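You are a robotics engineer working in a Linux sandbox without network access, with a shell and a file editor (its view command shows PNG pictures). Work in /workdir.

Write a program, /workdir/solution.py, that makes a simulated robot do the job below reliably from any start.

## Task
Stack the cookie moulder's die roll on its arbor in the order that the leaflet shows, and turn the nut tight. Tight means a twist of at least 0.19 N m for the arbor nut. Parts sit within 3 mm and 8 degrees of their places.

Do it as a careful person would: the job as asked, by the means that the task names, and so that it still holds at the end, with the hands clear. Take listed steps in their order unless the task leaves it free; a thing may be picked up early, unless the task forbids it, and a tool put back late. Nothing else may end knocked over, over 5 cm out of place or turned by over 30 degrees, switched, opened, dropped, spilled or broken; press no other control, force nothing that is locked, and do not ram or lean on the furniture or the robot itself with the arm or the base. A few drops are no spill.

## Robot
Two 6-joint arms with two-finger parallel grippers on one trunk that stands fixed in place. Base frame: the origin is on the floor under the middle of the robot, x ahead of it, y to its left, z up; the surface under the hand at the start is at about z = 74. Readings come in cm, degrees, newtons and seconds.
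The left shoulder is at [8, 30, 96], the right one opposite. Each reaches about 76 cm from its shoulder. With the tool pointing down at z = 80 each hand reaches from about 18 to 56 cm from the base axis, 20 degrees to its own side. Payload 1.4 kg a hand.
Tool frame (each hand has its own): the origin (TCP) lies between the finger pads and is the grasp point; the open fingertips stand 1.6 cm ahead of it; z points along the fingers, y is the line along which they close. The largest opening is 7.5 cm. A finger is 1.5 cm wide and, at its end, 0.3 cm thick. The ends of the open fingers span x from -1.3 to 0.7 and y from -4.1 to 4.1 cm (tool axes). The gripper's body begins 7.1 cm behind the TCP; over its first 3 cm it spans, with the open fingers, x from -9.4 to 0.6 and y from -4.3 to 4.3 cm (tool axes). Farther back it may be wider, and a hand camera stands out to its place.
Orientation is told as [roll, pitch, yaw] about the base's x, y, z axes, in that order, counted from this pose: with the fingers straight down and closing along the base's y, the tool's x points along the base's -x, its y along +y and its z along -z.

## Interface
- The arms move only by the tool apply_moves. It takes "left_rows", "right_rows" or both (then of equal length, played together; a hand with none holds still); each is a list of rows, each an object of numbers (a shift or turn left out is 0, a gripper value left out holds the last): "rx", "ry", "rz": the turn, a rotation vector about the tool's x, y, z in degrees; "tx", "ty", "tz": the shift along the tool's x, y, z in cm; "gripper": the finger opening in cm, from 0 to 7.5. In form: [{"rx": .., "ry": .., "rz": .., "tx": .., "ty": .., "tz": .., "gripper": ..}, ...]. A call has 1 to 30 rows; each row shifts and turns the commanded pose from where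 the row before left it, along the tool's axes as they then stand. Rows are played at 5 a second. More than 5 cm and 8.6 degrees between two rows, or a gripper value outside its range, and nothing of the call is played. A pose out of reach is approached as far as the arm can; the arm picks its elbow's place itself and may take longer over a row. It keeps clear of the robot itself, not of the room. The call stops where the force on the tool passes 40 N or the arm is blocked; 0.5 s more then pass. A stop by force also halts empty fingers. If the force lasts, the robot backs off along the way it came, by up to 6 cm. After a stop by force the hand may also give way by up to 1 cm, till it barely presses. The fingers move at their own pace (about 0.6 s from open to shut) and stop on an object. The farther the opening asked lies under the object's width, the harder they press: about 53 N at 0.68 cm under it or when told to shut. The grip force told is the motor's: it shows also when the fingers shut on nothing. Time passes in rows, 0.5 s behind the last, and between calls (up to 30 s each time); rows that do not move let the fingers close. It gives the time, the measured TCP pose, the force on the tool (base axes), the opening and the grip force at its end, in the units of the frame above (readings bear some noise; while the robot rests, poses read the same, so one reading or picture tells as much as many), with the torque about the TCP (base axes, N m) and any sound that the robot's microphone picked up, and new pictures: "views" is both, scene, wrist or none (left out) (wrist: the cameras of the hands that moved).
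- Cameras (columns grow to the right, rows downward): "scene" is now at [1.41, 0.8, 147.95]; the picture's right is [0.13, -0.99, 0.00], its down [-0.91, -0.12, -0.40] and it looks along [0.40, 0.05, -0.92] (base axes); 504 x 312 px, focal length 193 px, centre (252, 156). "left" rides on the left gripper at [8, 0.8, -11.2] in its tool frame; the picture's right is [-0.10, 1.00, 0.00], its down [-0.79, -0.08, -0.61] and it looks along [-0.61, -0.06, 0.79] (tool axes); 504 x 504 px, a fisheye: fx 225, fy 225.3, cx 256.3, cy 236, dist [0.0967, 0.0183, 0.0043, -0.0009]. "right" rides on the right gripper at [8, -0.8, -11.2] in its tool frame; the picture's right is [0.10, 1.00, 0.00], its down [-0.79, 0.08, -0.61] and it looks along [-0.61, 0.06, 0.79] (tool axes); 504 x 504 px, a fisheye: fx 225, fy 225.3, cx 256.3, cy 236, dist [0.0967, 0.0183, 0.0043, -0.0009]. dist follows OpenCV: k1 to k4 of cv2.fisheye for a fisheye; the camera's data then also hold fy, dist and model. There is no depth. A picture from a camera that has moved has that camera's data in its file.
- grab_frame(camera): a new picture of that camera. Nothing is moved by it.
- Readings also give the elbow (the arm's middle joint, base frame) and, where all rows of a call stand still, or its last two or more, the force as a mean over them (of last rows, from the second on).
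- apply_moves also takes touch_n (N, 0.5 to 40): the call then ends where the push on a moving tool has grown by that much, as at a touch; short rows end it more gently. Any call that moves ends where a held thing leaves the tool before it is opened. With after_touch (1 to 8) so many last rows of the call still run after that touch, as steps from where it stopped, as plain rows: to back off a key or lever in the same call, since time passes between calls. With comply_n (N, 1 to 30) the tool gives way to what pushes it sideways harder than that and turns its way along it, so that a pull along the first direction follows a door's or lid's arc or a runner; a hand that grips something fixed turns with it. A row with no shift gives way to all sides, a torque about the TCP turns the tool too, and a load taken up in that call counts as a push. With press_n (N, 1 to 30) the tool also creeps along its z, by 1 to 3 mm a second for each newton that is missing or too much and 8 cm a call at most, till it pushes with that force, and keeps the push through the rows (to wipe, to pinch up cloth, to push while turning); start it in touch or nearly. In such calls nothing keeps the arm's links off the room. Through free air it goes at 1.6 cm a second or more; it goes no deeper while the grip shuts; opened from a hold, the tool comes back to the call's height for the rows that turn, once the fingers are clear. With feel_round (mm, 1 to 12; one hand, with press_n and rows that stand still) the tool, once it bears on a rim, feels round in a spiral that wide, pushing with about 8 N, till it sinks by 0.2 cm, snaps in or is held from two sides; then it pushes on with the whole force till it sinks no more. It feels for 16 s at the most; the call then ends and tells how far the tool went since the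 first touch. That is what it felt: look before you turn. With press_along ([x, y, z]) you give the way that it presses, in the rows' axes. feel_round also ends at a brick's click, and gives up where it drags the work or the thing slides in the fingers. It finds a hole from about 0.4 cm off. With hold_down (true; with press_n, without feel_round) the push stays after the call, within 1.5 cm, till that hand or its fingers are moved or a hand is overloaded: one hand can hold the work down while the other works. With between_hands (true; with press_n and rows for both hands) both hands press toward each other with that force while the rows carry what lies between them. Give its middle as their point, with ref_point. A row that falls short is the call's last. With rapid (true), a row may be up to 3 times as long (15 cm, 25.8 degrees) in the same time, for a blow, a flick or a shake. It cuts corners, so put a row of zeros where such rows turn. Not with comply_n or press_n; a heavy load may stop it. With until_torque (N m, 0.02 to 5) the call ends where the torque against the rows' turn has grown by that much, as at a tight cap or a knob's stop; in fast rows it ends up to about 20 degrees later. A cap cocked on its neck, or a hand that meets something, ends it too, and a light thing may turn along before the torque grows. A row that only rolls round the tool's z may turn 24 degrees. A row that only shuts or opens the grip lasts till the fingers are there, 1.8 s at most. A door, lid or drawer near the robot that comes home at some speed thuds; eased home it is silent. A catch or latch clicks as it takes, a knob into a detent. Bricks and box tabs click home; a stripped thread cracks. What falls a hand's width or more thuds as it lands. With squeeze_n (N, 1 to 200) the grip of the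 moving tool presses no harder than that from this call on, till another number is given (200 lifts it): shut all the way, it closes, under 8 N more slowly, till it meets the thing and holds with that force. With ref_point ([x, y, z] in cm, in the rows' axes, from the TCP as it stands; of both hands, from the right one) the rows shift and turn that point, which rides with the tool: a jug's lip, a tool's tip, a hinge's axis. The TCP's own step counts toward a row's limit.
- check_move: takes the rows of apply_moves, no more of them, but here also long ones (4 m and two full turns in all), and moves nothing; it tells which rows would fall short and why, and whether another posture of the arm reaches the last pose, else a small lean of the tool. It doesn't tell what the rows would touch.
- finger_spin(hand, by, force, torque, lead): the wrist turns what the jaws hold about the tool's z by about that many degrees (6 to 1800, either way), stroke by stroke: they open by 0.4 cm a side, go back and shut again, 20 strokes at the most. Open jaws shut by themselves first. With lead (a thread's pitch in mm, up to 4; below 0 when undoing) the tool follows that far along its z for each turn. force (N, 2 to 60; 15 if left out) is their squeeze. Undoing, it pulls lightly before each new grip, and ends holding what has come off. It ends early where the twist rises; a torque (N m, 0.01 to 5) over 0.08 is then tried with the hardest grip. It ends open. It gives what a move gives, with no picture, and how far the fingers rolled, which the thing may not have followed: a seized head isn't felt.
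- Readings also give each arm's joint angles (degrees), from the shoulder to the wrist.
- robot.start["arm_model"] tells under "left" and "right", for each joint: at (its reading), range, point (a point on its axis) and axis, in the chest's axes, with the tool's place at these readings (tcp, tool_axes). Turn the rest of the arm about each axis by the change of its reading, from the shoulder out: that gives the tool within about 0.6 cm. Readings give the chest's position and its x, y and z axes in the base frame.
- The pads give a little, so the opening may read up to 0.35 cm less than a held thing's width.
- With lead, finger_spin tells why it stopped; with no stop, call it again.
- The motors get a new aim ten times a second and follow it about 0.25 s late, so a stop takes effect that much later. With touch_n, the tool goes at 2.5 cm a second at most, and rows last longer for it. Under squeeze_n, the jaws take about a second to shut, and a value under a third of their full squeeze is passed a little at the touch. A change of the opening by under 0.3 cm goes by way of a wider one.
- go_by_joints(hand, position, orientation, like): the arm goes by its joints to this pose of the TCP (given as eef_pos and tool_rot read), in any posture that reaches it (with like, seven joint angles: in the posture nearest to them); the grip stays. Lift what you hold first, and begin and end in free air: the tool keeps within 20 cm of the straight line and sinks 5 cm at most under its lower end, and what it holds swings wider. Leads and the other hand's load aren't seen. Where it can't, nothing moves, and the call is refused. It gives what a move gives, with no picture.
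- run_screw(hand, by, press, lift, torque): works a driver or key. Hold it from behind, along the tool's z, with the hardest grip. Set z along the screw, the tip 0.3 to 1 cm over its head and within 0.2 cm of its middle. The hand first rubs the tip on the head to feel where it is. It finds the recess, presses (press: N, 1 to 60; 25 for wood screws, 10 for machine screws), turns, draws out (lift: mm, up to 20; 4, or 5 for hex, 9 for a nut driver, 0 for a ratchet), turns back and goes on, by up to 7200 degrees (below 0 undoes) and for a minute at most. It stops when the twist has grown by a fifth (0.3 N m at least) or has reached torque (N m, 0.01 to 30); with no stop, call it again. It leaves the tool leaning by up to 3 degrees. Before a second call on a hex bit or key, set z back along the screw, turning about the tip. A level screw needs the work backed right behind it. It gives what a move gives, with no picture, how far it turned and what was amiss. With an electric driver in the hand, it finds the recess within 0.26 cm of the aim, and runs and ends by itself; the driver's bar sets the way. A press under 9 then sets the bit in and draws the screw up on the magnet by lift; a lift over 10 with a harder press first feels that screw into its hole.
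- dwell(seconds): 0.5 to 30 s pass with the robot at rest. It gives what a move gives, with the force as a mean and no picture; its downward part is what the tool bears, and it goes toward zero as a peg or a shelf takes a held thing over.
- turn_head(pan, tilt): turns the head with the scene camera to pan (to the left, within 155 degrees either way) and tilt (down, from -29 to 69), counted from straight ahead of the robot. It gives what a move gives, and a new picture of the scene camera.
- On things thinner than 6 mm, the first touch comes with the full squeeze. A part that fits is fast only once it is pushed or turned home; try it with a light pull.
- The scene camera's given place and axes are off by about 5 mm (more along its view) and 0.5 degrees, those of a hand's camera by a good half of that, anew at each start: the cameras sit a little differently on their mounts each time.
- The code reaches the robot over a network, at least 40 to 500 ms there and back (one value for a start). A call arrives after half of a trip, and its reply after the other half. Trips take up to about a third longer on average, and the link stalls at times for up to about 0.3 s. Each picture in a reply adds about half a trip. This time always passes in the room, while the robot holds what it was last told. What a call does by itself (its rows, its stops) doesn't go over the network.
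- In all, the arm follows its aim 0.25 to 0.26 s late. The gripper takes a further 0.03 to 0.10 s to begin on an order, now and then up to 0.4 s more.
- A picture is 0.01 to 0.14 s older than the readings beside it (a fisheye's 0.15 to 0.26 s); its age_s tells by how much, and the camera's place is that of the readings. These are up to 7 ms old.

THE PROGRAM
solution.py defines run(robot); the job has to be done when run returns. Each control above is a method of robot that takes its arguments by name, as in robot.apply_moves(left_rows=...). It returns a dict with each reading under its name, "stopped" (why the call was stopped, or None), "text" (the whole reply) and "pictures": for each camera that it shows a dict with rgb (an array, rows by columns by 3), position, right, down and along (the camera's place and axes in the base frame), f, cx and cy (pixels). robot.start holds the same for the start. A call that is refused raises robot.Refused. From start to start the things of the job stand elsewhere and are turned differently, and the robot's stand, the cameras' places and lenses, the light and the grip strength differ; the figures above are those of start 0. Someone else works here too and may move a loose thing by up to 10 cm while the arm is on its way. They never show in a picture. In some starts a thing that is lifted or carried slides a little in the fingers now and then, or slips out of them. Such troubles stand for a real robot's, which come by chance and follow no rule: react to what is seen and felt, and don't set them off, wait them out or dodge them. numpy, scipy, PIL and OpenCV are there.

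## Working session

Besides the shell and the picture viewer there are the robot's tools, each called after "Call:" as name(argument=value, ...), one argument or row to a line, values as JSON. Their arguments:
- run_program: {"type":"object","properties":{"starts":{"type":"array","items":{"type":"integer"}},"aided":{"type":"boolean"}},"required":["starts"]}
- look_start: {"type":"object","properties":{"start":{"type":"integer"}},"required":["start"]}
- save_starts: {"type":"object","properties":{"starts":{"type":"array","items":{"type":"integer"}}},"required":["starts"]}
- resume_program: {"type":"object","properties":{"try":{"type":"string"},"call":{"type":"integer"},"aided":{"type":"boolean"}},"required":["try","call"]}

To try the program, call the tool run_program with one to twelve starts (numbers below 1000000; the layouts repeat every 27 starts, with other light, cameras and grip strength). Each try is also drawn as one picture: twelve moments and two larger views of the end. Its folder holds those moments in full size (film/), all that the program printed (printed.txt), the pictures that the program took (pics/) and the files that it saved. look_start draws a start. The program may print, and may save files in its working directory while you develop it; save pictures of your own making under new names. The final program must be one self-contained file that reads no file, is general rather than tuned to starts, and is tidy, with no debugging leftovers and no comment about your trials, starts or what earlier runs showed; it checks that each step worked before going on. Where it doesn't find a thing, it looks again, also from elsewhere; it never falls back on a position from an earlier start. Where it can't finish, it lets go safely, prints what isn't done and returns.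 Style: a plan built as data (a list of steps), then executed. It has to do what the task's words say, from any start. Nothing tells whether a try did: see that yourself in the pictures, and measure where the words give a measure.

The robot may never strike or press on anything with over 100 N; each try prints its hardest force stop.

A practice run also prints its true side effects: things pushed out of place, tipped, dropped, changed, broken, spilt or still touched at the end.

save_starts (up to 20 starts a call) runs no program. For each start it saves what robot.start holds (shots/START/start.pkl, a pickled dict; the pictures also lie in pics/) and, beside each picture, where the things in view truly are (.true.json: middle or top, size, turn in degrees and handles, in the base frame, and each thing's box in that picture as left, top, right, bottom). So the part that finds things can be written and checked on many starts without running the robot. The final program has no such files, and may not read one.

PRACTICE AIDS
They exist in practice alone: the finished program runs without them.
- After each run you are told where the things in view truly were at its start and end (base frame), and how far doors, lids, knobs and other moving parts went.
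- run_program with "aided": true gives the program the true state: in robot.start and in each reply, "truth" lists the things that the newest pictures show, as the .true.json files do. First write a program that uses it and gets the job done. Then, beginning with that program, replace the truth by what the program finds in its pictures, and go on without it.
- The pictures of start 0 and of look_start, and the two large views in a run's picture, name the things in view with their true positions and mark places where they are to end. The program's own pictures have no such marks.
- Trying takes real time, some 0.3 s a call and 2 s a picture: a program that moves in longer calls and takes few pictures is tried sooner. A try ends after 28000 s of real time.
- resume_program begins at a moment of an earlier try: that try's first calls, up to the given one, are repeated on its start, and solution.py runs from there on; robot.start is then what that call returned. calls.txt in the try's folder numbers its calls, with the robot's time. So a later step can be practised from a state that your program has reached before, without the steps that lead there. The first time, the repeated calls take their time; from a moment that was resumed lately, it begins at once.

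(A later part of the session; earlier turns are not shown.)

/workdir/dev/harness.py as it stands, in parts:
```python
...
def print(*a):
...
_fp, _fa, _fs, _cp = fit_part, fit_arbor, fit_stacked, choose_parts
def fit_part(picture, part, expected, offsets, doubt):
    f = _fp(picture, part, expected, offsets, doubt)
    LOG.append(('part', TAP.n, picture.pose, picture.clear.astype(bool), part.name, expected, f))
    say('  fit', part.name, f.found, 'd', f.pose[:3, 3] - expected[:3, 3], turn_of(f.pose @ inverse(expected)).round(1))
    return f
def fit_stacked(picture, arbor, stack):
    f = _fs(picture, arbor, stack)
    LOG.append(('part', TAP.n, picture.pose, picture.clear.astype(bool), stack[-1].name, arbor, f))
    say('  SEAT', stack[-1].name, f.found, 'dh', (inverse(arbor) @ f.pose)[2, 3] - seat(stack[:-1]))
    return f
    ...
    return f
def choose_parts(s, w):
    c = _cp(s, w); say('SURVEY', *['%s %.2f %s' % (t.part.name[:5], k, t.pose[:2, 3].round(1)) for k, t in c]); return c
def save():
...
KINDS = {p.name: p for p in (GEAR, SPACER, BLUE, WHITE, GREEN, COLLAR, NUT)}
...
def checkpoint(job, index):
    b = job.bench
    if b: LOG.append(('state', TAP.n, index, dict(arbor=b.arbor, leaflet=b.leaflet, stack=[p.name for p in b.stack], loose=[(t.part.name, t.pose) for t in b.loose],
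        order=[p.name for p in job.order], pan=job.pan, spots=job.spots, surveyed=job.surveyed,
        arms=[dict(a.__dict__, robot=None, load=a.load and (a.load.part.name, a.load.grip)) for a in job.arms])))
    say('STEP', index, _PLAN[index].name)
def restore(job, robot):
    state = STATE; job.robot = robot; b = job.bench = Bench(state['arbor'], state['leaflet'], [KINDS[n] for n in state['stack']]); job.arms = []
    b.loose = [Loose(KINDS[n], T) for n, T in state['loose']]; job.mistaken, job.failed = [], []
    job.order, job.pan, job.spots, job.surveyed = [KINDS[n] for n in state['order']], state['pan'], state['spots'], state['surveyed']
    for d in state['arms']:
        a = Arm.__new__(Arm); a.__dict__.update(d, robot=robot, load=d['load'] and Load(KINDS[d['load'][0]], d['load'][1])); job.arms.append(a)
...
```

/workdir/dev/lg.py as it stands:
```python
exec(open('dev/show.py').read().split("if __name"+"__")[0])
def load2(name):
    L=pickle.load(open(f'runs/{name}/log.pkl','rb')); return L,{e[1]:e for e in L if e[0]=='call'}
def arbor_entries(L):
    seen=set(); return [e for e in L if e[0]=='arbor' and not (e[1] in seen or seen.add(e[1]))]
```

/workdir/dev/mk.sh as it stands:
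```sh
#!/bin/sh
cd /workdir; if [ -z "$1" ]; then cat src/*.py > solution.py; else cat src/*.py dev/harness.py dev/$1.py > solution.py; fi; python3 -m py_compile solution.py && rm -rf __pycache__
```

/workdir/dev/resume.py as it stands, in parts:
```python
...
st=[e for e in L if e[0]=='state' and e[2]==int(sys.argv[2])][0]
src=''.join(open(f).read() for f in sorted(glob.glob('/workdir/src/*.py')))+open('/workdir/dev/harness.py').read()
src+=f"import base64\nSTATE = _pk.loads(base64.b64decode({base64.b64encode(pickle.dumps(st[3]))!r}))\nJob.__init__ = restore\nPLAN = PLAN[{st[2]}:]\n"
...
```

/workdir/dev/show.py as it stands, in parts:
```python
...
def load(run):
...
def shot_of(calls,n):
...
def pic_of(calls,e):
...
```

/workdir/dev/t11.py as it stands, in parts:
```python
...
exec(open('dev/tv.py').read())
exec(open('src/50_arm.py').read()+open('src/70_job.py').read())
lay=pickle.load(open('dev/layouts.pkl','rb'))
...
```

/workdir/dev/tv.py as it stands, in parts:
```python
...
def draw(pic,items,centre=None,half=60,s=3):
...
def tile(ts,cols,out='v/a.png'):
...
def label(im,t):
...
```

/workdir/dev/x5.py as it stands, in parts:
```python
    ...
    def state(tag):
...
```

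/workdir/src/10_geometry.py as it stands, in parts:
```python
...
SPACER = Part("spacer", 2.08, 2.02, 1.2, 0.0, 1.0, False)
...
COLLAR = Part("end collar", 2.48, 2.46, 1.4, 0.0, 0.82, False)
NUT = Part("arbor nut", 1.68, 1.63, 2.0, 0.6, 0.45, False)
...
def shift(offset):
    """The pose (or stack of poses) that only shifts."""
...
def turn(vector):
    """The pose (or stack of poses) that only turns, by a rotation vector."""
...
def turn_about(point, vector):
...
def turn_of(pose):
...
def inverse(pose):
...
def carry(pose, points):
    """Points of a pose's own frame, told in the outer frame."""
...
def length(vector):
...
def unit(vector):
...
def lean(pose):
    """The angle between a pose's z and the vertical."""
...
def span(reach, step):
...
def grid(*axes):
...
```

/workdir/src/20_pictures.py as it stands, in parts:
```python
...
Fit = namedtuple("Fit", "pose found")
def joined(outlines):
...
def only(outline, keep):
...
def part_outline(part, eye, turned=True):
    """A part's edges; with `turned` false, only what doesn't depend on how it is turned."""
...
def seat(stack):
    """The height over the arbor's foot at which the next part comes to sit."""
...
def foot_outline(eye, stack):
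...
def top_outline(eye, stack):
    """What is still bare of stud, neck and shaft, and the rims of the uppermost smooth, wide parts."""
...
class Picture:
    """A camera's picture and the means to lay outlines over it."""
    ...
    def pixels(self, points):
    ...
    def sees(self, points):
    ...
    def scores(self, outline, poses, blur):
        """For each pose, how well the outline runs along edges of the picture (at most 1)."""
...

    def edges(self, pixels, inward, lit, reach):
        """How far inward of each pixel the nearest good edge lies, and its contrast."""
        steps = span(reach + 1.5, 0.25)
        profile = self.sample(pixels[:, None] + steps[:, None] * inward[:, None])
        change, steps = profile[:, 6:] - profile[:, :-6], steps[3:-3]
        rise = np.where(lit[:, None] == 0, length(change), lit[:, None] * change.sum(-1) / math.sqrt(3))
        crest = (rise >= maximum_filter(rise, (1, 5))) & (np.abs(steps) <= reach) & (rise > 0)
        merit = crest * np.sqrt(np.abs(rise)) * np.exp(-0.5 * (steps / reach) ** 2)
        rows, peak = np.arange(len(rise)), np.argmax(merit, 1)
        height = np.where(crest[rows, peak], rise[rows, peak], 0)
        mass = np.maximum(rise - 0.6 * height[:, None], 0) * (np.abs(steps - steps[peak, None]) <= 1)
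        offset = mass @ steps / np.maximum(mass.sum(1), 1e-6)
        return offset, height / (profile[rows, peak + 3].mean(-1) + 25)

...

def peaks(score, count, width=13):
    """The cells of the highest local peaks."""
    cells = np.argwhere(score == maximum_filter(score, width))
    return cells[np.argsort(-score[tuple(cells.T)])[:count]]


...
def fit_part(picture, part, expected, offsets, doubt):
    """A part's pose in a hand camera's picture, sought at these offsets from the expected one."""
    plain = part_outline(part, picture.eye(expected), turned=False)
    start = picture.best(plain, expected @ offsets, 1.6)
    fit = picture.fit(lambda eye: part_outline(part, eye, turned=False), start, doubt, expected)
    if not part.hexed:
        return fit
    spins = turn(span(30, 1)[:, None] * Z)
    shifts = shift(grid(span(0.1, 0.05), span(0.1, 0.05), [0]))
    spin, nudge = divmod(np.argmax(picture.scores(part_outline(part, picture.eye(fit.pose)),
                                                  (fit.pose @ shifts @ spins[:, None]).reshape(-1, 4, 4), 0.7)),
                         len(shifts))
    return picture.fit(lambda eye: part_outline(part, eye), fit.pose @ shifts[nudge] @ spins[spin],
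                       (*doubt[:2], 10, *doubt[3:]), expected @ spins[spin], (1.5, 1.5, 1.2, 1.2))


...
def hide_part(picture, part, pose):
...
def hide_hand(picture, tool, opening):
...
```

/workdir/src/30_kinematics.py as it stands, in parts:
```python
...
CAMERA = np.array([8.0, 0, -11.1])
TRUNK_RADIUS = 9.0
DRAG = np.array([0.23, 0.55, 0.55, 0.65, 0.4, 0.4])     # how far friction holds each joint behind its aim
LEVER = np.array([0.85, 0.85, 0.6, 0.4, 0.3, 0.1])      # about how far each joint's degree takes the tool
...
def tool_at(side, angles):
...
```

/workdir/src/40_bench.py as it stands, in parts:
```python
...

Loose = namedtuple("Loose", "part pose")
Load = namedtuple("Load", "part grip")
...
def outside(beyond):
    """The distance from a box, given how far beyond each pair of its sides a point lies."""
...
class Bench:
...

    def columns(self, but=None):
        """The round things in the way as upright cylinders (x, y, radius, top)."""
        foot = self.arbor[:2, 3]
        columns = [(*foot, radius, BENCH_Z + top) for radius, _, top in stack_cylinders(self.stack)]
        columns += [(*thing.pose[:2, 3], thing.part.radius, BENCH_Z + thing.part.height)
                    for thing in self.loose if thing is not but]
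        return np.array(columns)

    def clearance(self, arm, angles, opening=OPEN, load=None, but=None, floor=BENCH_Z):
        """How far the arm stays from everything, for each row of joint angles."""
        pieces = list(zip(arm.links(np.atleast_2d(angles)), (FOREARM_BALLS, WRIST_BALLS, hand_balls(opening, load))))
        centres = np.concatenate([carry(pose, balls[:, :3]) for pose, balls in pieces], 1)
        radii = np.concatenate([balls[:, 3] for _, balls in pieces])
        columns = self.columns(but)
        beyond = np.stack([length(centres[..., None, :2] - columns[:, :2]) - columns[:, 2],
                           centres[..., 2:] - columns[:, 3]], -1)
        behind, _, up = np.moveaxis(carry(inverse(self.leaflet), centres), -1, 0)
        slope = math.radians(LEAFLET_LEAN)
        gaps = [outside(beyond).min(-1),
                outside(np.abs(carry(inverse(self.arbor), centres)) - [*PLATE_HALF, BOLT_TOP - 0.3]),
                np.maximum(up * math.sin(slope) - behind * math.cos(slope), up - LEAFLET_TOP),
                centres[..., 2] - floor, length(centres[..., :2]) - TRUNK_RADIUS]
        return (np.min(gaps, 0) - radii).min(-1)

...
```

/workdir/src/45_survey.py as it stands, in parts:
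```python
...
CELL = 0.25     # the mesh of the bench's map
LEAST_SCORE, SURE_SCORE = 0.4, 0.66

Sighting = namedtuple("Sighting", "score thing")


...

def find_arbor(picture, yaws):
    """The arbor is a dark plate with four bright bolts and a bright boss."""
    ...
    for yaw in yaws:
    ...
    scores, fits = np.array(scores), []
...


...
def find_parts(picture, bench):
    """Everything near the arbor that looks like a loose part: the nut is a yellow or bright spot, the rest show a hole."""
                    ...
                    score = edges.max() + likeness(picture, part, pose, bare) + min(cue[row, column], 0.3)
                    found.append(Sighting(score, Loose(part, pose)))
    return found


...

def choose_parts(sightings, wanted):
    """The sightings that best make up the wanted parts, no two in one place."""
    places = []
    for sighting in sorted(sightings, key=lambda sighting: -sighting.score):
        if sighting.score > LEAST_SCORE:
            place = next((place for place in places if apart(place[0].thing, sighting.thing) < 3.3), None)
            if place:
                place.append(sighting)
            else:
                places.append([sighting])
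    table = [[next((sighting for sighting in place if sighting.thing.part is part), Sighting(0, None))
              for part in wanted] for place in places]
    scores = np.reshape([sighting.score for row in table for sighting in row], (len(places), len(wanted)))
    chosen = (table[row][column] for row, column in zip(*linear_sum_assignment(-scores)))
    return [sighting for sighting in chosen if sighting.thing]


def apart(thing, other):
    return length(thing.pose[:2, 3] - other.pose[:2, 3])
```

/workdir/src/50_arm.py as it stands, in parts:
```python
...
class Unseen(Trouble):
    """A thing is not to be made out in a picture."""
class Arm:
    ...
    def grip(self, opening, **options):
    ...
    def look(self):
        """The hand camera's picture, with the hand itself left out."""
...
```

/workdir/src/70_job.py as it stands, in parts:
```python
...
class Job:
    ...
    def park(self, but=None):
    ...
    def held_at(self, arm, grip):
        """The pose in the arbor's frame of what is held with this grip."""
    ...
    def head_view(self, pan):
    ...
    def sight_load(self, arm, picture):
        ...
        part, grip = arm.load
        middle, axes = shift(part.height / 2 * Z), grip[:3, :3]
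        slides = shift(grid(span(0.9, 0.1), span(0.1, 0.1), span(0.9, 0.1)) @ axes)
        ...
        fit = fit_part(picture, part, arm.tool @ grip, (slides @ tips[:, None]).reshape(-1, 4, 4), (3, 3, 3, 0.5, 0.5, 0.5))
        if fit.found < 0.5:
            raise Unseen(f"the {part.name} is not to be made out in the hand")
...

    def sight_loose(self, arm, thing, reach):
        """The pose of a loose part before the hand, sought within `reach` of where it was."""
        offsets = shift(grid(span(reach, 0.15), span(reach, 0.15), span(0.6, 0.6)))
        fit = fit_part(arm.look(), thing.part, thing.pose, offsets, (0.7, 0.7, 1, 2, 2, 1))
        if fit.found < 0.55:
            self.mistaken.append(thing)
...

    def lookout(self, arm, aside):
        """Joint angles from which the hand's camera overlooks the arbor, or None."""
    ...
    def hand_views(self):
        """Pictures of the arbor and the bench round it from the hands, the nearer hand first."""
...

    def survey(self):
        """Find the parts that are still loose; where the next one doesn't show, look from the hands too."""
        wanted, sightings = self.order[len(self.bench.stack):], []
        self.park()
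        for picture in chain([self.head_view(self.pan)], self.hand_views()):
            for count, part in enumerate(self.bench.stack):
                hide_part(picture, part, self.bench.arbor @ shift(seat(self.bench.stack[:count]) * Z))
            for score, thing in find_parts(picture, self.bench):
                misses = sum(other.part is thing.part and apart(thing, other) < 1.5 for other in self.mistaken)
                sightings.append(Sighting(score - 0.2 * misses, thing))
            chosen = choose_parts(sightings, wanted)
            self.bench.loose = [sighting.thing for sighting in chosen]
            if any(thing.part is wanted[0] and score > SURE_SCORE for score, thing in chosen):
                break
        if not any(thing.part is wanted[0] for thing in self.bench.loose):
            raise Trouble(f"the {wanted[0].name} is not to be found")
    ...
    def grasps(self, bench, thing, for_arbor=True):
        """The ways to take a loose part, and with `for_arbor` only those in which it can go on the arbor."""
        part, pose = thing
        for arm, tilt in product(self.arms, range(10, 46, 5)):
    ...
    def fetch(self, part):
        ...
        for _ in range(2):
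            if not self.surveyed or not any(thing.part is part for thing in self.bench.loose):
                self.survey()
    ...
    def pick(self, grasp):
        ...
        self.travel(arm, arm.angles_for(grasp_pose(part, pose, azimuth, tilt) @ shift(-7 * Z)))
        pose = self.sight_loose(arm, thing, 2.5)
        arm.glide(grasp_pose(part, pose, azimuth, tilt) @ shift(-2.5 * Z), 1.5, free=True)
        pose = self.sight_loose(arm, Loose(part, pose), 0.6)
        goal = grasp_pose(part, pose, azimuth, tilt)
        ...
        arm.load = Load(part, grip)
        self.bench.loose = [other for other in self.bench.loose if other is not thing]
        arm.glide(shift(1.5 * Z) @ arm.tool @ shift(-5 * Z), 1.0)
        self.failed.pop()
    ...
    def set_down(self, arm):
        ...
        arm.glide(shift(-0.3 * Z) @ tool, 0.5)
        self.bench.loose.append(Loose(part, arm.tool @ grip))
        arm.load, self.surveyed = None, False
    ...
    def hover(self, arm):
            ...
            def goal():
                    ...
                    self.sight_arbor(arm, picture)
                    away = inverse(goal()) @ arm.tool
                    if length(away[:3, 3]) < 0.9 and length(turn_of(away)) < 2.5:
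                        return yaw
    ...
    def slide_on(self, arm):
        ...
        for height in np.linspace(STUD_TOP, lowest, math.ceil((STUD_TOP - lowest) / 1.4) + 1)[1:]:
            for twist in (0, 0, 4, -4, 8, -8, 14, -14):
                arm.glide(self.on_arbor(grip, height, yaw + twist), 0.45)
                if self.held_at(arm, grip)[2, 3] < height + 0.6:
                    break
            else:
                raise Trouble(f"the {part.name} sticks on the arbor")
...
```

```bash
cd /workdir && cat > dev/ed.py <<'E'
def edit(p,pairs):
    s=open(p).read()
    for a,b in pairs:
        assert s.count(a)>=1,(p,a)
        s=s.replace(a,b)
    open(p,'w').write(s)
def block(p,start,end,new):
    s=open(p).read(); a=s.index(start); b=s.index(end,a) if end else len(s); open(p,'w').write(s[:a]+new+s[b:])
E
python3 - <<'E'
exec(open('dev/ed.py').read())
edit('src/20_pictures.py',[('''    def edges(self''','''    def contenders(self, outline, poses, blur, unlikely):
        """The few best poses that lie apart in the picture, each with its merit."""
        merits = self.scores(outline, poses, blur) - unlikely
        marks = self.pixels(carry(poses, outline.points.mean(0, keepdims=True)))[:, 0]
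        for _ in range(4):
            best = np.argmax(merits)
            yield merits[best] - unlikely[best], poses[best]
            merits[length(marks - marks[best]) < 3.5] = -np.inf

    def edges(self''')])
block('src/20_pictures.py','def peaks','    if not part.hexed:','''def fit_foot(picture, expected, stack, rough, doubt):
    """The arbor's pose by its foot alone."""
    eye, foot = picture.pose[:3, 3], expected[:3, 3]
    sight = unit(foot - eye)
    across = unit(np.cross(sight, Z))
    axes = np.array([across, np.cross(sight, across), sight])
    swing, roll, stretch = (11, 9, 0.08) if rough else (3.5, 2.5, 0.03)
    turns = turn_about(eye, grid(span(swing, 0.5), span(swing, 0.5), span(roll, 3 if rough else 2.5)) @ axes)
    poses = np.concatenate([turns @ shift(k * (foot - eye)) @ expected for k in span(stretch, stretch)])
    start = picture.best(foot_outline(picture.eye(expected), stack), poses, 1.6)
    return picture.fit(lambda at: foot_outline(at, stack), start, doubt, expected).pose


def fit_arbor(picture, expected, stack, rough):
    """The arbor's pose in a hand camera's picture; `rough` widens the search for a first look."""
    doubt, slant = ((4, 4, 6, 2, 2, 2), 6) if rough else ((0.8, 0.8, 2, 1, 1, 1), 2)
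    leans = grid(span(1.5 * slant, 0.2), span(1.5 * slant, 0.2), [0])
    if rough or picture.sees(carry(expected, foot_outline(picture.eye(expected), stack).points)).mean() > 0.5:
        pieces, poses = (top_outline, foot_outline), fit_foot(picture, expected, stack, rough, doubt) @ turn(leans)
    else:
        pieces, poses = (top_outline,), expected @ shift(0.5 * leans)
    fits = []
    for merit, start in picture.contenders(top_outline(picture.eye(expected), stack), poses, 0.9,
                                           0.1 * (length(leans) / slant) ** 2):
        pose = picture.fit(lambda eye: joined([piece(eye, stack) for piece in pieces]), start, doubt, expected,
                           (2, 1.5, 1.2, 1.2)).pose
        found = [picture.fit(lambda eye: piece(eye, stack), pose, np.full(6, 1e-3), reaches=(1.2,)).found
                 for piece in pieces]
        fits.append((merit + found[0], Fit(pose, min(found))))
    return max(fits, key=lambda fit: fit[0])[1]


def fit_part(picture, part, expected, offsets, unlikely, doubt):
    """A part's pose in a hand camera's picture, sought at these offsets from the expected one."""
    def plain(eye):
        return part_outline(part, eye, turned=False)

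    fits = [(merit, picture.fit(plain, start, doubt, expected, (2.5, 2, 1.5, 1.2, 1.2)))
            for merit, start in picture.contenders(plain(picture.eye(expected)), expected @ offsets, 1.2, unlikely)]
    fit = max(fits, key=lambda fit: fit[0] + fit[1].found)[1]
''')
block('src/20_pictures.py','def fit_stacked','def fit_stacked','''def fit_held(picture, part, tool, grip):
    """The pose of a part in the fingers, where it may have slid or tipped."""
    middle, (ahead, across, along) = shift(part.height / 2 * Z), grip[:3, :3]
    moves = grid(span(0.9, 0.1), span(0.1, 0.1), span(0.9, 0.1), span(9, 3))
    offsets = shift(moves[:, :3] @ [ahead, across, along]) @ middle @ turn(moves[:, 3:] * across) @ inverse(middle)
    unlikely = length(moves * [0.2, 0, 0.2, 0.03]) ** 2
    return fit_part(picture, part, tool @ grip, offsets, unlikely, (1.5, 1.5, 3, 0.5, 0.5, 0.5))


def fit_loose(picture, part, expected, reach):
    """The pose of a part on the bench, sought within `reach` of the expected one."""
    moves = grid(span(reach, 0.15), span(reach, 0.15), span(0.6, 0.3 if reach < 1 else 0.6))
    return fit_part(picture, part, expected, shift(moves), 0.05 * (length(moves) / reach) ** 2, (0.7, 0.7, 1, 2, 2, 1))


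''')
edit('src/20_pictures.py',[("""(ahead, across, along) = shift(part.height / 2 * Z), grip[:3, :3]""","axes = shift(part.height / 2 * Z), grip[:3, :3]"),("@ [ahead, across, along])","@ axes)"),("moves[:, 3:] * across)","moves[:, 3:] * axes[1])")])
edit('src/45_survey.py',[('def find_arbor','''def peaks(score, count):
    """The cells of the highest local peaks."""
    cells = np.argwhere(score == maximum_filter(score, 13))
    return cells[np.argsort(-score[tuple(cells.T)])[:count]]


def find_arbor''')])
block('src/70_job.py','        middle, axes = shift(part.height / 2 * Z)','        if fit.found < 0.5:','        fit = fit_held(picture, part, arm.tool, grip)\n')
block('src/70_job.py','        offsets = shift(grid(span(reach','        if fit.found < 0.55:','        fit = fit_loose(arm.look(), thing.part, thing.pose, reach)\n')
edit('src/30_kinematics.py',[("TRUNK_RADIUS = 9.0\n","TRUNK_RADIUS, MOUNT_RADIUS = 9.0, 4.0\nBASE_CORNER = (15.0, 85.0)      # x and z of the front edge of the robot's base\n")])
edit('src/40_bench.py',[("centres[..., 2] - floor, length(centres[..., :2]) - TRUNK_RADIUS]","centres[..., 2] - floor, outside(centres[..., ::2] - BASE_CORNER), length(centres[..., :2]) - TRUNK_RADIUS]")])
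edit('src/30_kinematics.py',[("TRUNK_RADIUS, MOUNT_RADIUS = 9.0, 4.0","TRUNK_RADIUS = 9.0")])
edit('src/70_job.py',[("length(turn_of(away)) < 2.5:","lean(self.held_at(arm, arm.load.grip)) < 2.5:"),
("""                    away = inverse(goal()) @ arm.tool
                    if length(away[:3, 3]) < 0.9 and""","""                    if length((goal() - arm.tool)[:3, 3]) < 0.9 and"""),
("for twist in (0, 0, 4, -4, 8, -8, 14, -14):","for twist in (0, 3, -3, 7, -7, 12, -12, 20, -20, 30, -30):"),
("""< height + 0.6:
                    break""","""< height + 0.6:
                    yaw += twist
                    break""")])
edit('dev/harness.py',[("offsets, doubt)","offsets, unlikely, doubt)")])
E
cat > dev/t22.py <<'E'
exec(open('dev/lg.py').read())
tiles=[]
for name in sys.argv[1:]:
    L,calls=load2(name); out=[]; aims={e[1]:e for e in L if e[0]=='aim'}; st=[e for e in L if e[0]=='state'][0][3]; prev=-9
    for e in L:
        if e[0]!='part' or np.allclose(e[5],st['arbor']): continue
        part=PARTS[e[4]]
        if part not in (SPACER,COLLAR,NUT): continue
        p=pic_of(calls,e); a=aims[e[1]]; T=tool_at(a[2],a[6]+a[7]); T=shift(a[8])@T if len(a)>8 else T
        if e[5][2,3]>85:
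            p=Picture(shot_of(calls,e[1]),e[2]); hide_hand(p,T,calls[e[1]][4][a[2]+'_grip_width']); f=fit_held(p,part,T,inverse(T)@e[5]); k='H'
        else: f=fit_loose(p,part,e[5],0.6 if e[1]-prev==2 else 2.5); k='L'; prev=e[1]
        d=length(f.pose[:3,3]-e[6][0][:3,3]); r=length(turn_of(f.pose@inverse(e[6][0])))
        if d>0.15 or r>2.5 or f.found<0.62:
            out.append('%s%d %.2f>%.2f d%.2f r%.0f'%(k,e[1],e[6][1],f.found,d,r)); tiles.append(label(draw(p,[(part_outline(part,p.eye(f.pose)),f.pose)],f.pose[:3,3],48,3),name[9:]+':%d %.2f'%(e[1],f.found)))
    print(name,'; '.join(out))
tile(tiles[:20],5)
E
time python3 dev/t22.py 014_start5 014_start6 014_start16 014_start24 012_start0
```

```text
014_start5 L127 0.56>0.54 d0.04 r0; L243 0.15>0.15 d1.02 r0
014_start6 
014_start16 L59 0.60>0.57 d0.06 r0; L196 0.56>0.54 d0.02 r0; H205 0.68>0.83 d0.34 r11; H207 0.84>0.87 d0.22 r0; H209 0.81>0.84 d0.34 r1
014_start24 H58 0.68>0.84 d0.14 r3; H116 0.75>0.85 d0.15 r3; H190 0.53>0.68 d0.81 r1; H192 0.52>0.77 d0.77 r2
012_start0 H266 0.69>0.69 d0.38 r2; L282 0.49>0.49 d0.05 r0; H303 0.91>0.92 d0.22 r1
real	0m22.656s
user	0m21.570s
sys	0m1.323s
```

View /workdir/v/a.png

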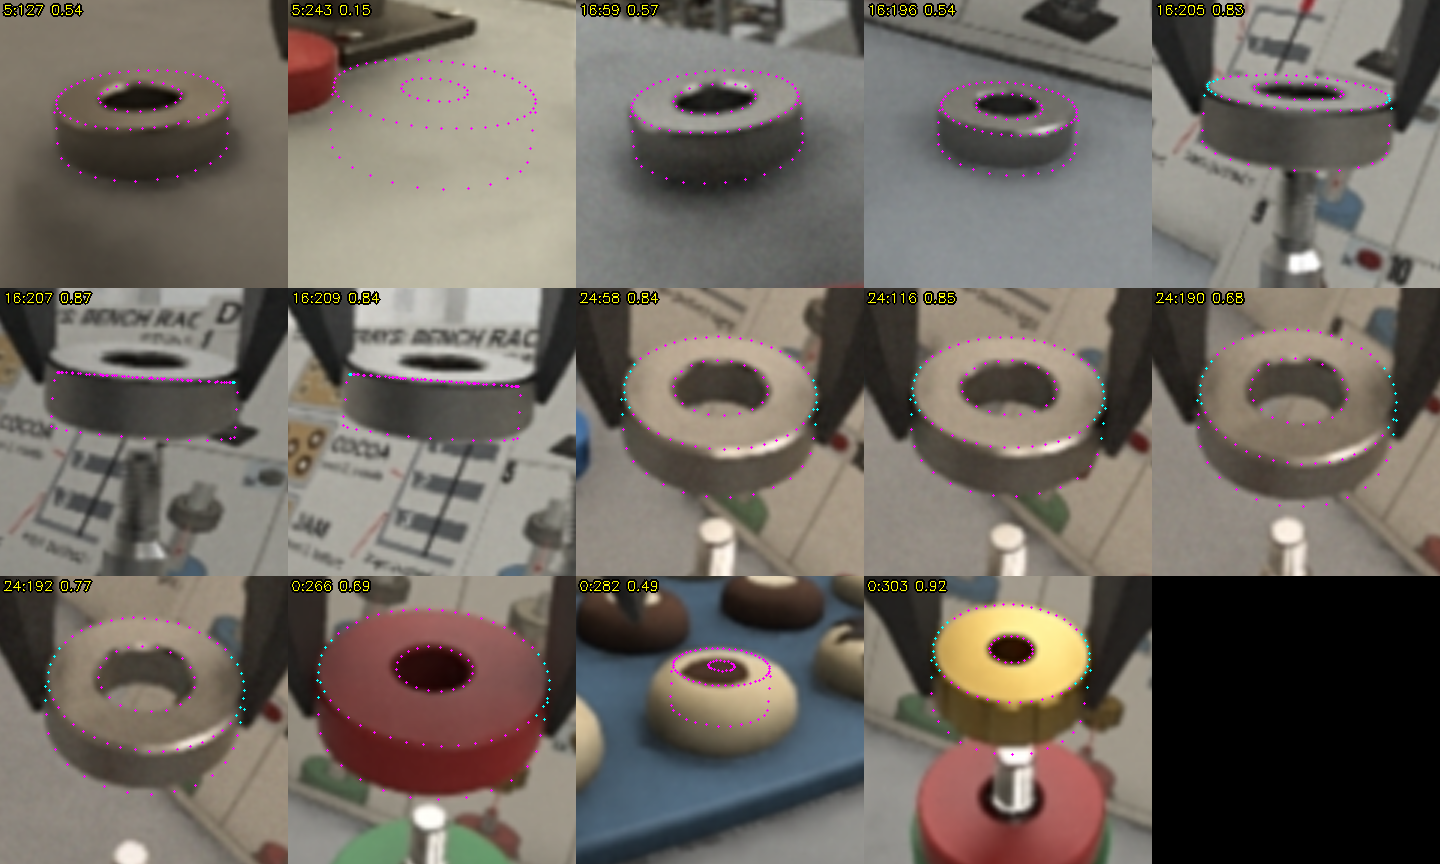

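```bash
cd /workdir && cat > dev/t23.py <<'E'
exec(open('dev/lg.py').read())
res={}
for name in sys.argv[1:]:
    L,calls=load2(name); st=[e for e in L if e[0]=='state'][0][3]
    for e in L:
        if e[0]!='part' or np.allclose(e[5],st['arbor']) or e[5][2,3]>85: continue
        part=PARTS[e[4]]; p=pic_of(calls,e)
        def bore(eye): o=part_outline(part,eye); return only(o,length(o.points[:,:2])<part.bore+0.3)
        b=p.fit(bore,e[6][0],np.full(6,1e-3),reaches=(1.2,)).found
        res.setdefault(e[4],[]).append((round(float(e[6][1]),2),round(float(b),2),name[2:3]+'/'+name[9:]+':%d'%e[1]))
for k,v in res.items(): print(k,len(v),sorted(v,key=lambda x:x[0]+x[1])[:5])
E
python3 dev/t23.py 014_start5 014_start6 014_start16 014_start24 012_start0 012_start5 012_start6 012_start24 | tr -d "'"
```

```text
arbor nut 15 [(0.49, 0.15, 2/0:282), (0.44, 0.45, 2/5:25), (0.86, 0.85, 4/24:267), (0.88, 0.95, 2/0:296), (0.91, 0.95, 4/5:16)]
drive gear 22 [(0.05, 0.0, 4/24:15), (0.3, 0.33, 2/5:80), (0.31, 0.38, 2/5:91), (0.77, 0.5, 2/24:52), (0.74, 0.62, 4/24:25)]
spacer 44 [(0.7, 0.2, 4/5:191), (0.67, 0.35, 4/16:135), (0.56, 0.5, 4/5:127), (0.56, 0.55, 4/16:196), (0.6, 0.55, 4/16:59)]
blue die ring 15 [(0.37, 0.46, 4/6:95), (0.8, 0.67, 4/5:91), (0.86, 0.62, 4/5:89), (0.82, 0.71, 4/6:104), (0.84, 0.71, 4/24:77)]
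white die ring 10 [(0.66, 0.75, 4/24:135), (0.84, 0.62, 4/16:168), (0.84, 0.67, 4/5:155), (0.84, 0.67, 4/16:166), (0.86, 0.71, 2/0:166)]
green die ring 10 [(0.82, 0.71, 4/16:256), (0.88, 0.67, 4/24:208), (0.89, 0.67, 4/24:206), (0.86, 0.71, 4/5:217), (0.9, 0.71, 4/6:232)]
end collar 13 [(0.15, 0.0, 4/5:243), (0.89, 0.7, 4/5:253), (0.86, 0.95, 4/24:247), (0.86, 0.95, 2/0:261), (0.88, 0.95, 4/6:267)]
```

```bash
cd /workdir && python3 - <<'E'
exec(open('dev/ed.py').read())
edit('src/40_bench.py',[('Loose = namedtuple("Loose", "part pose")','Loose = namedtuple("Loose", "part pose score", defaults=[0.0])')])
edit('src/45_survey.py',[('''LEAST_SCORE, SURE_SCORE = 0.4, 0.66

Sighting = namedtuple("Sighting", "score thing")
''','''LEAST_SCORE, SURE_SCORE = 0.4, 0.76
'''),("found.append(Sighting(score, Loose(part, pose)))","found.append(Loose(part, pose, score))")])
block('src/45_survey.py','def choose_parts','def apart','''def choose_parts(sightings, wanted):
    """The sightings that best make up the wanted parts, no two in one place."""
    places = []
    for thing in sorted(sightings, key=lambda thing: -thing.score):
        if thing.score > LEAST_SCORE:
            place = next((place for place in places if apart(place[0], thing) < 3.3), None)
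            if place:
                place.append(thing)
            else:
                places.append([thing])
    table = [[next((thing for thing in place if thing.part is part), Loose(None, None)) for part in wanted]
             for place in places]
    scores = np.reshape([thing.score for row in table for thing in row], (len(places), len(wanted)))
    chosen = (table[row][column] for row, column in zip(*linear_sum_assignment(-scores)))
    return [thing for thing in chosen if thing.part]


''')
edit('src/40_bench.py',[('''    def columns(self''','''    def forget(self, thing):
        self.loose = [other for other in self.loose if other is not thing]

    def columns(self''')])
block('src/70_job.py','    def survey','        if not any(thing.part is wanted[0] for','''    def survey(self):
        """Find the parts that are still loose; where the next one doesn't show, look from the hands too."""
        wanted = self.order[len(self.bench.stack):]
        sightings = [thing._replace(score=min(thing.score, SURE_SCORE + 0.02)) for thing in self.bench.loose]
        self.park()
        for picture in chain([self.head_view(self.pan)], self.hand_views()):
            for count, part in enumerate(self.bench.stack):
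                hide_part(picture, part, self.bench.arbor @ shift(seat(self.bench.stack[:count]) * Z))
            for thing in find_parts(picture, self.bench):
                misses = sum(other.part is thing.part and apart(thing, other) < 1.5 for other in self.mistaken)
                sightings.append(thing._replace(score=thing.score - 0.2 * misses))
            self.bench.loose = choose_parts(sightings, wanted)
            if any(thing.part is wanted[0] and thing.score > SURE_SCORE for thing in self.bench.loose):
                break
''')
block('src/70_job.py','    def sight_loose','    def lookout','''    def sight_loose(self, arm, thing, expected, reach):
        """The pose of a loose part before the hand, sought within `reach` of the expected one."""
        fit = fit_loose(arm.look(), thing.part, expected, reach)
        if fit.found < (0.46 if thing.part is SPACER else 0.57):
            self.mistaken.append(thing)
            self.bench.forget(thing)
            raise Unseen(f"the {thing.part.name} is not where it was")
        return fit.pose

''')
edit('src/70_job.py',[("part, pose = thing","part, pose, _ = thing"),("self.sight_loose(arm, thing, 2.5)","self.sight_loose(arm, thing, pose, 2.5)"),("self.sight_loose(arm, Loose(part, pose), 0.6)","self.sight_loose(arm, thing, pose, 0.6)"),
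("        self.bench.loose = [other for other in self.bench.loose if other is not thing]\n","        self.bench.forget(thing)\n"),("Loose(part, arm.tool @ grip))","Loose(part, arm.tool @ grip, LEAST_SCORE + 0.2))")])
edit('dev/harness.py',[("(t.part.name[:5], k, t.pose[:2, 3].round(1)) for k, t in c]","(t.part.name[:5], t.score, t.pose[:2, 3].round(1)) for t in c]"),("[(t.part.name, t.pose) for t in b.loose]","[(t.part.name, t.pose, t.score) for t in b.loose]"),("[Loose(KINDS[n], T) for n, T in state['loose']]","[Loose(KINDS[n], *T) for n, *T in state['loose']]")])
E
grep -h "SURVEY" runs/014_*/trace.txt | awk '{s=""; for(i=4;i<=NF;i++) if($i ~ /^[01]\.[0-9][0-9]$/ && $i<0.8) s=s" "$(i-1)":"$i; print $1,s}' | tr '\n' ';'; echo; dev/mk.sh x0; (python3 dev/t11.py | cut -c1-150 | grep -n "NONE\|!\|\[[a-z]\|:[1-9][0-9]" ) & python3 dev/t18.py 014_start16 014_start5 | tr ';' '\n' | awk '{split($(NF-2),a,/[>|]/); d=substr($(NF-1),2); if (a[2]<0.62 || d>0.15) printf "%s;", $0}'; wait
```

```text
#8  space:0.79 space:0.71;#28  space:0.75 space:0.74 space:0.71;#228 ;#8  arbor:0.67;#20  arbor:0.66;#242  arbor:0.70;#8  space:0.77 space:0.71;#27  space:0.76 space:0.72;#247 ;#8  space:0.76 arbor:0.74 space:0.74;#29  space:0.74 arbor:0.72;#37  space:0.79 arbor:0.73 space:0.72;#99  arbor:0.74 space:0.71;
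 66/1 0.60>0.60|0.61 d0.00 r0.01; 68/1 0.56>0.56|0.57 d0.00 r0.04; 106/2 0.61>0.61|0.67 d0.00 r0.02; 207/5 0.00>0.68|0.23 d0.99 r6.37; 209/5 0.00>0.65|0.25 d1.40 r7.85; 211/5 0.00>0.71|0.45 d0.28 r5.51; 214/5 0.70>0.71|0.72 d0.30 r0.30; 216/5 0.00>0.71|0.25 d1.18 r5.92; 218/5 0.00>0.71|0.25 d2.34 r8.04; 220/5 0.00>0.67|0.34 d0.30 r8.34;014_start5 11/0 0.74>0.24|0.73 d0.00 r2.27; 42/0 0.58>0.58|0.62 d0.00 r0.02; 58/1 0.59>0.59|0.68 d0.00 r0.74; 100/2 0.57>0.57|0.59 d0.00 r0.22; 300/9 0.82>0.78|0.78 d0.22 r0.01; 303/9 0.86>0.84|0.84 d0.23 r0.02;5:4 [47. -3.] [spac 10 now r25:5] r30:5 r30:4 r40:6 r25:5 l40:6 r45:10 r30:5 r40:6 r25:5 | nut ('r', 35, 127.5) look xxxxxx 5s
6:5 [53.  0.] [arbo 11 now r35:6] l40:7 l40:6 l40:6 l40:7 l40:7 r40:6 r40:6 r40:6 r45:11 | nut ('l', 45, 97.5) look xxxxxx 4s
7:6 [53.  0.] [spac 22 now l40:10] r40:7 r40:6 l40:7 l40:6 l40:6 l45:22 l40:7 r40:7 r40:6 | nut ('l', 45, 97.5) look xxxxxx 4s
11:10 [45.  5.] [arbo 8 now l20:5] [spac 8 now r30:5] l25:5 l25:5 l25:4 l25:4 l30:5 r40:8 l30:5 l30:5 l30:8 | nut ('l', 35, 142.5) look xxxxxx 5s
16:16 [53.  6.] [spac 36 now r45:10] [spac 9 now r35:6] l35:6 l35:6 l35:6 r45:9 l40:6 r45:36 l40:6 l35:5 l35:6 | nut ('l', 45, 120.0) look xxxx-- 4s
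17:17 [47.  7.] l25:5 l25:4 NONE-blu(0) l25:4 l25:5 l25:6 l25:5 l35:6 l25:4 | nut ('l', 30, 135.0) look xxxxxx 5s
21:21 [52.  7.] [spac 13 now r45:8] [spac 8 now r20:3] l35:6 l35:5 l35:5 l40:8 l40:6 r45:13 l35:6 l35:6 l35:5 | nut ('l', 45, 127.5) look xxxx-- 5s
24:24 [ 44. -28.] [whit 8 now r10:5] r20:3 r20:3 r40:7 r20:3 r15:8 r15:6 r30:4 r20:4 r20:5 | nut ('r', 15, 172.5) look ---xxx 5s
26:26 [52. 11.] l30:5 l30:5 l30:6 l30:6 l35:5 l35:6 NONE-gre(0) l30:5 l30:5 | nut ('l', 45, 135.0) look xxxx-- 3s
```

```bash
cd /workdir && python3 - <<'E'
exec(open('dev/ed.py').read())
edit('src/70_job.py',[("            if not self.surveyed or not any(thing.part is part for thing in self.bench.loose):","            if not self.surveyed or not self.sure_of(part):"),
("            if any(thing.part is wanted[0] and thing.score > SURE_SCORE for thing in self.bench.loose):","            if self.sure_of(wanted[0]):"),
("    def survey(self):","    def sure_of(self, part):\n        return any(thing.part is part and thing.score > SURE_SCORE for thing in self.bench.loose)\n\n    def survey(self):")])
E
dev/mk.sh x0
```

```text
(no output)
```

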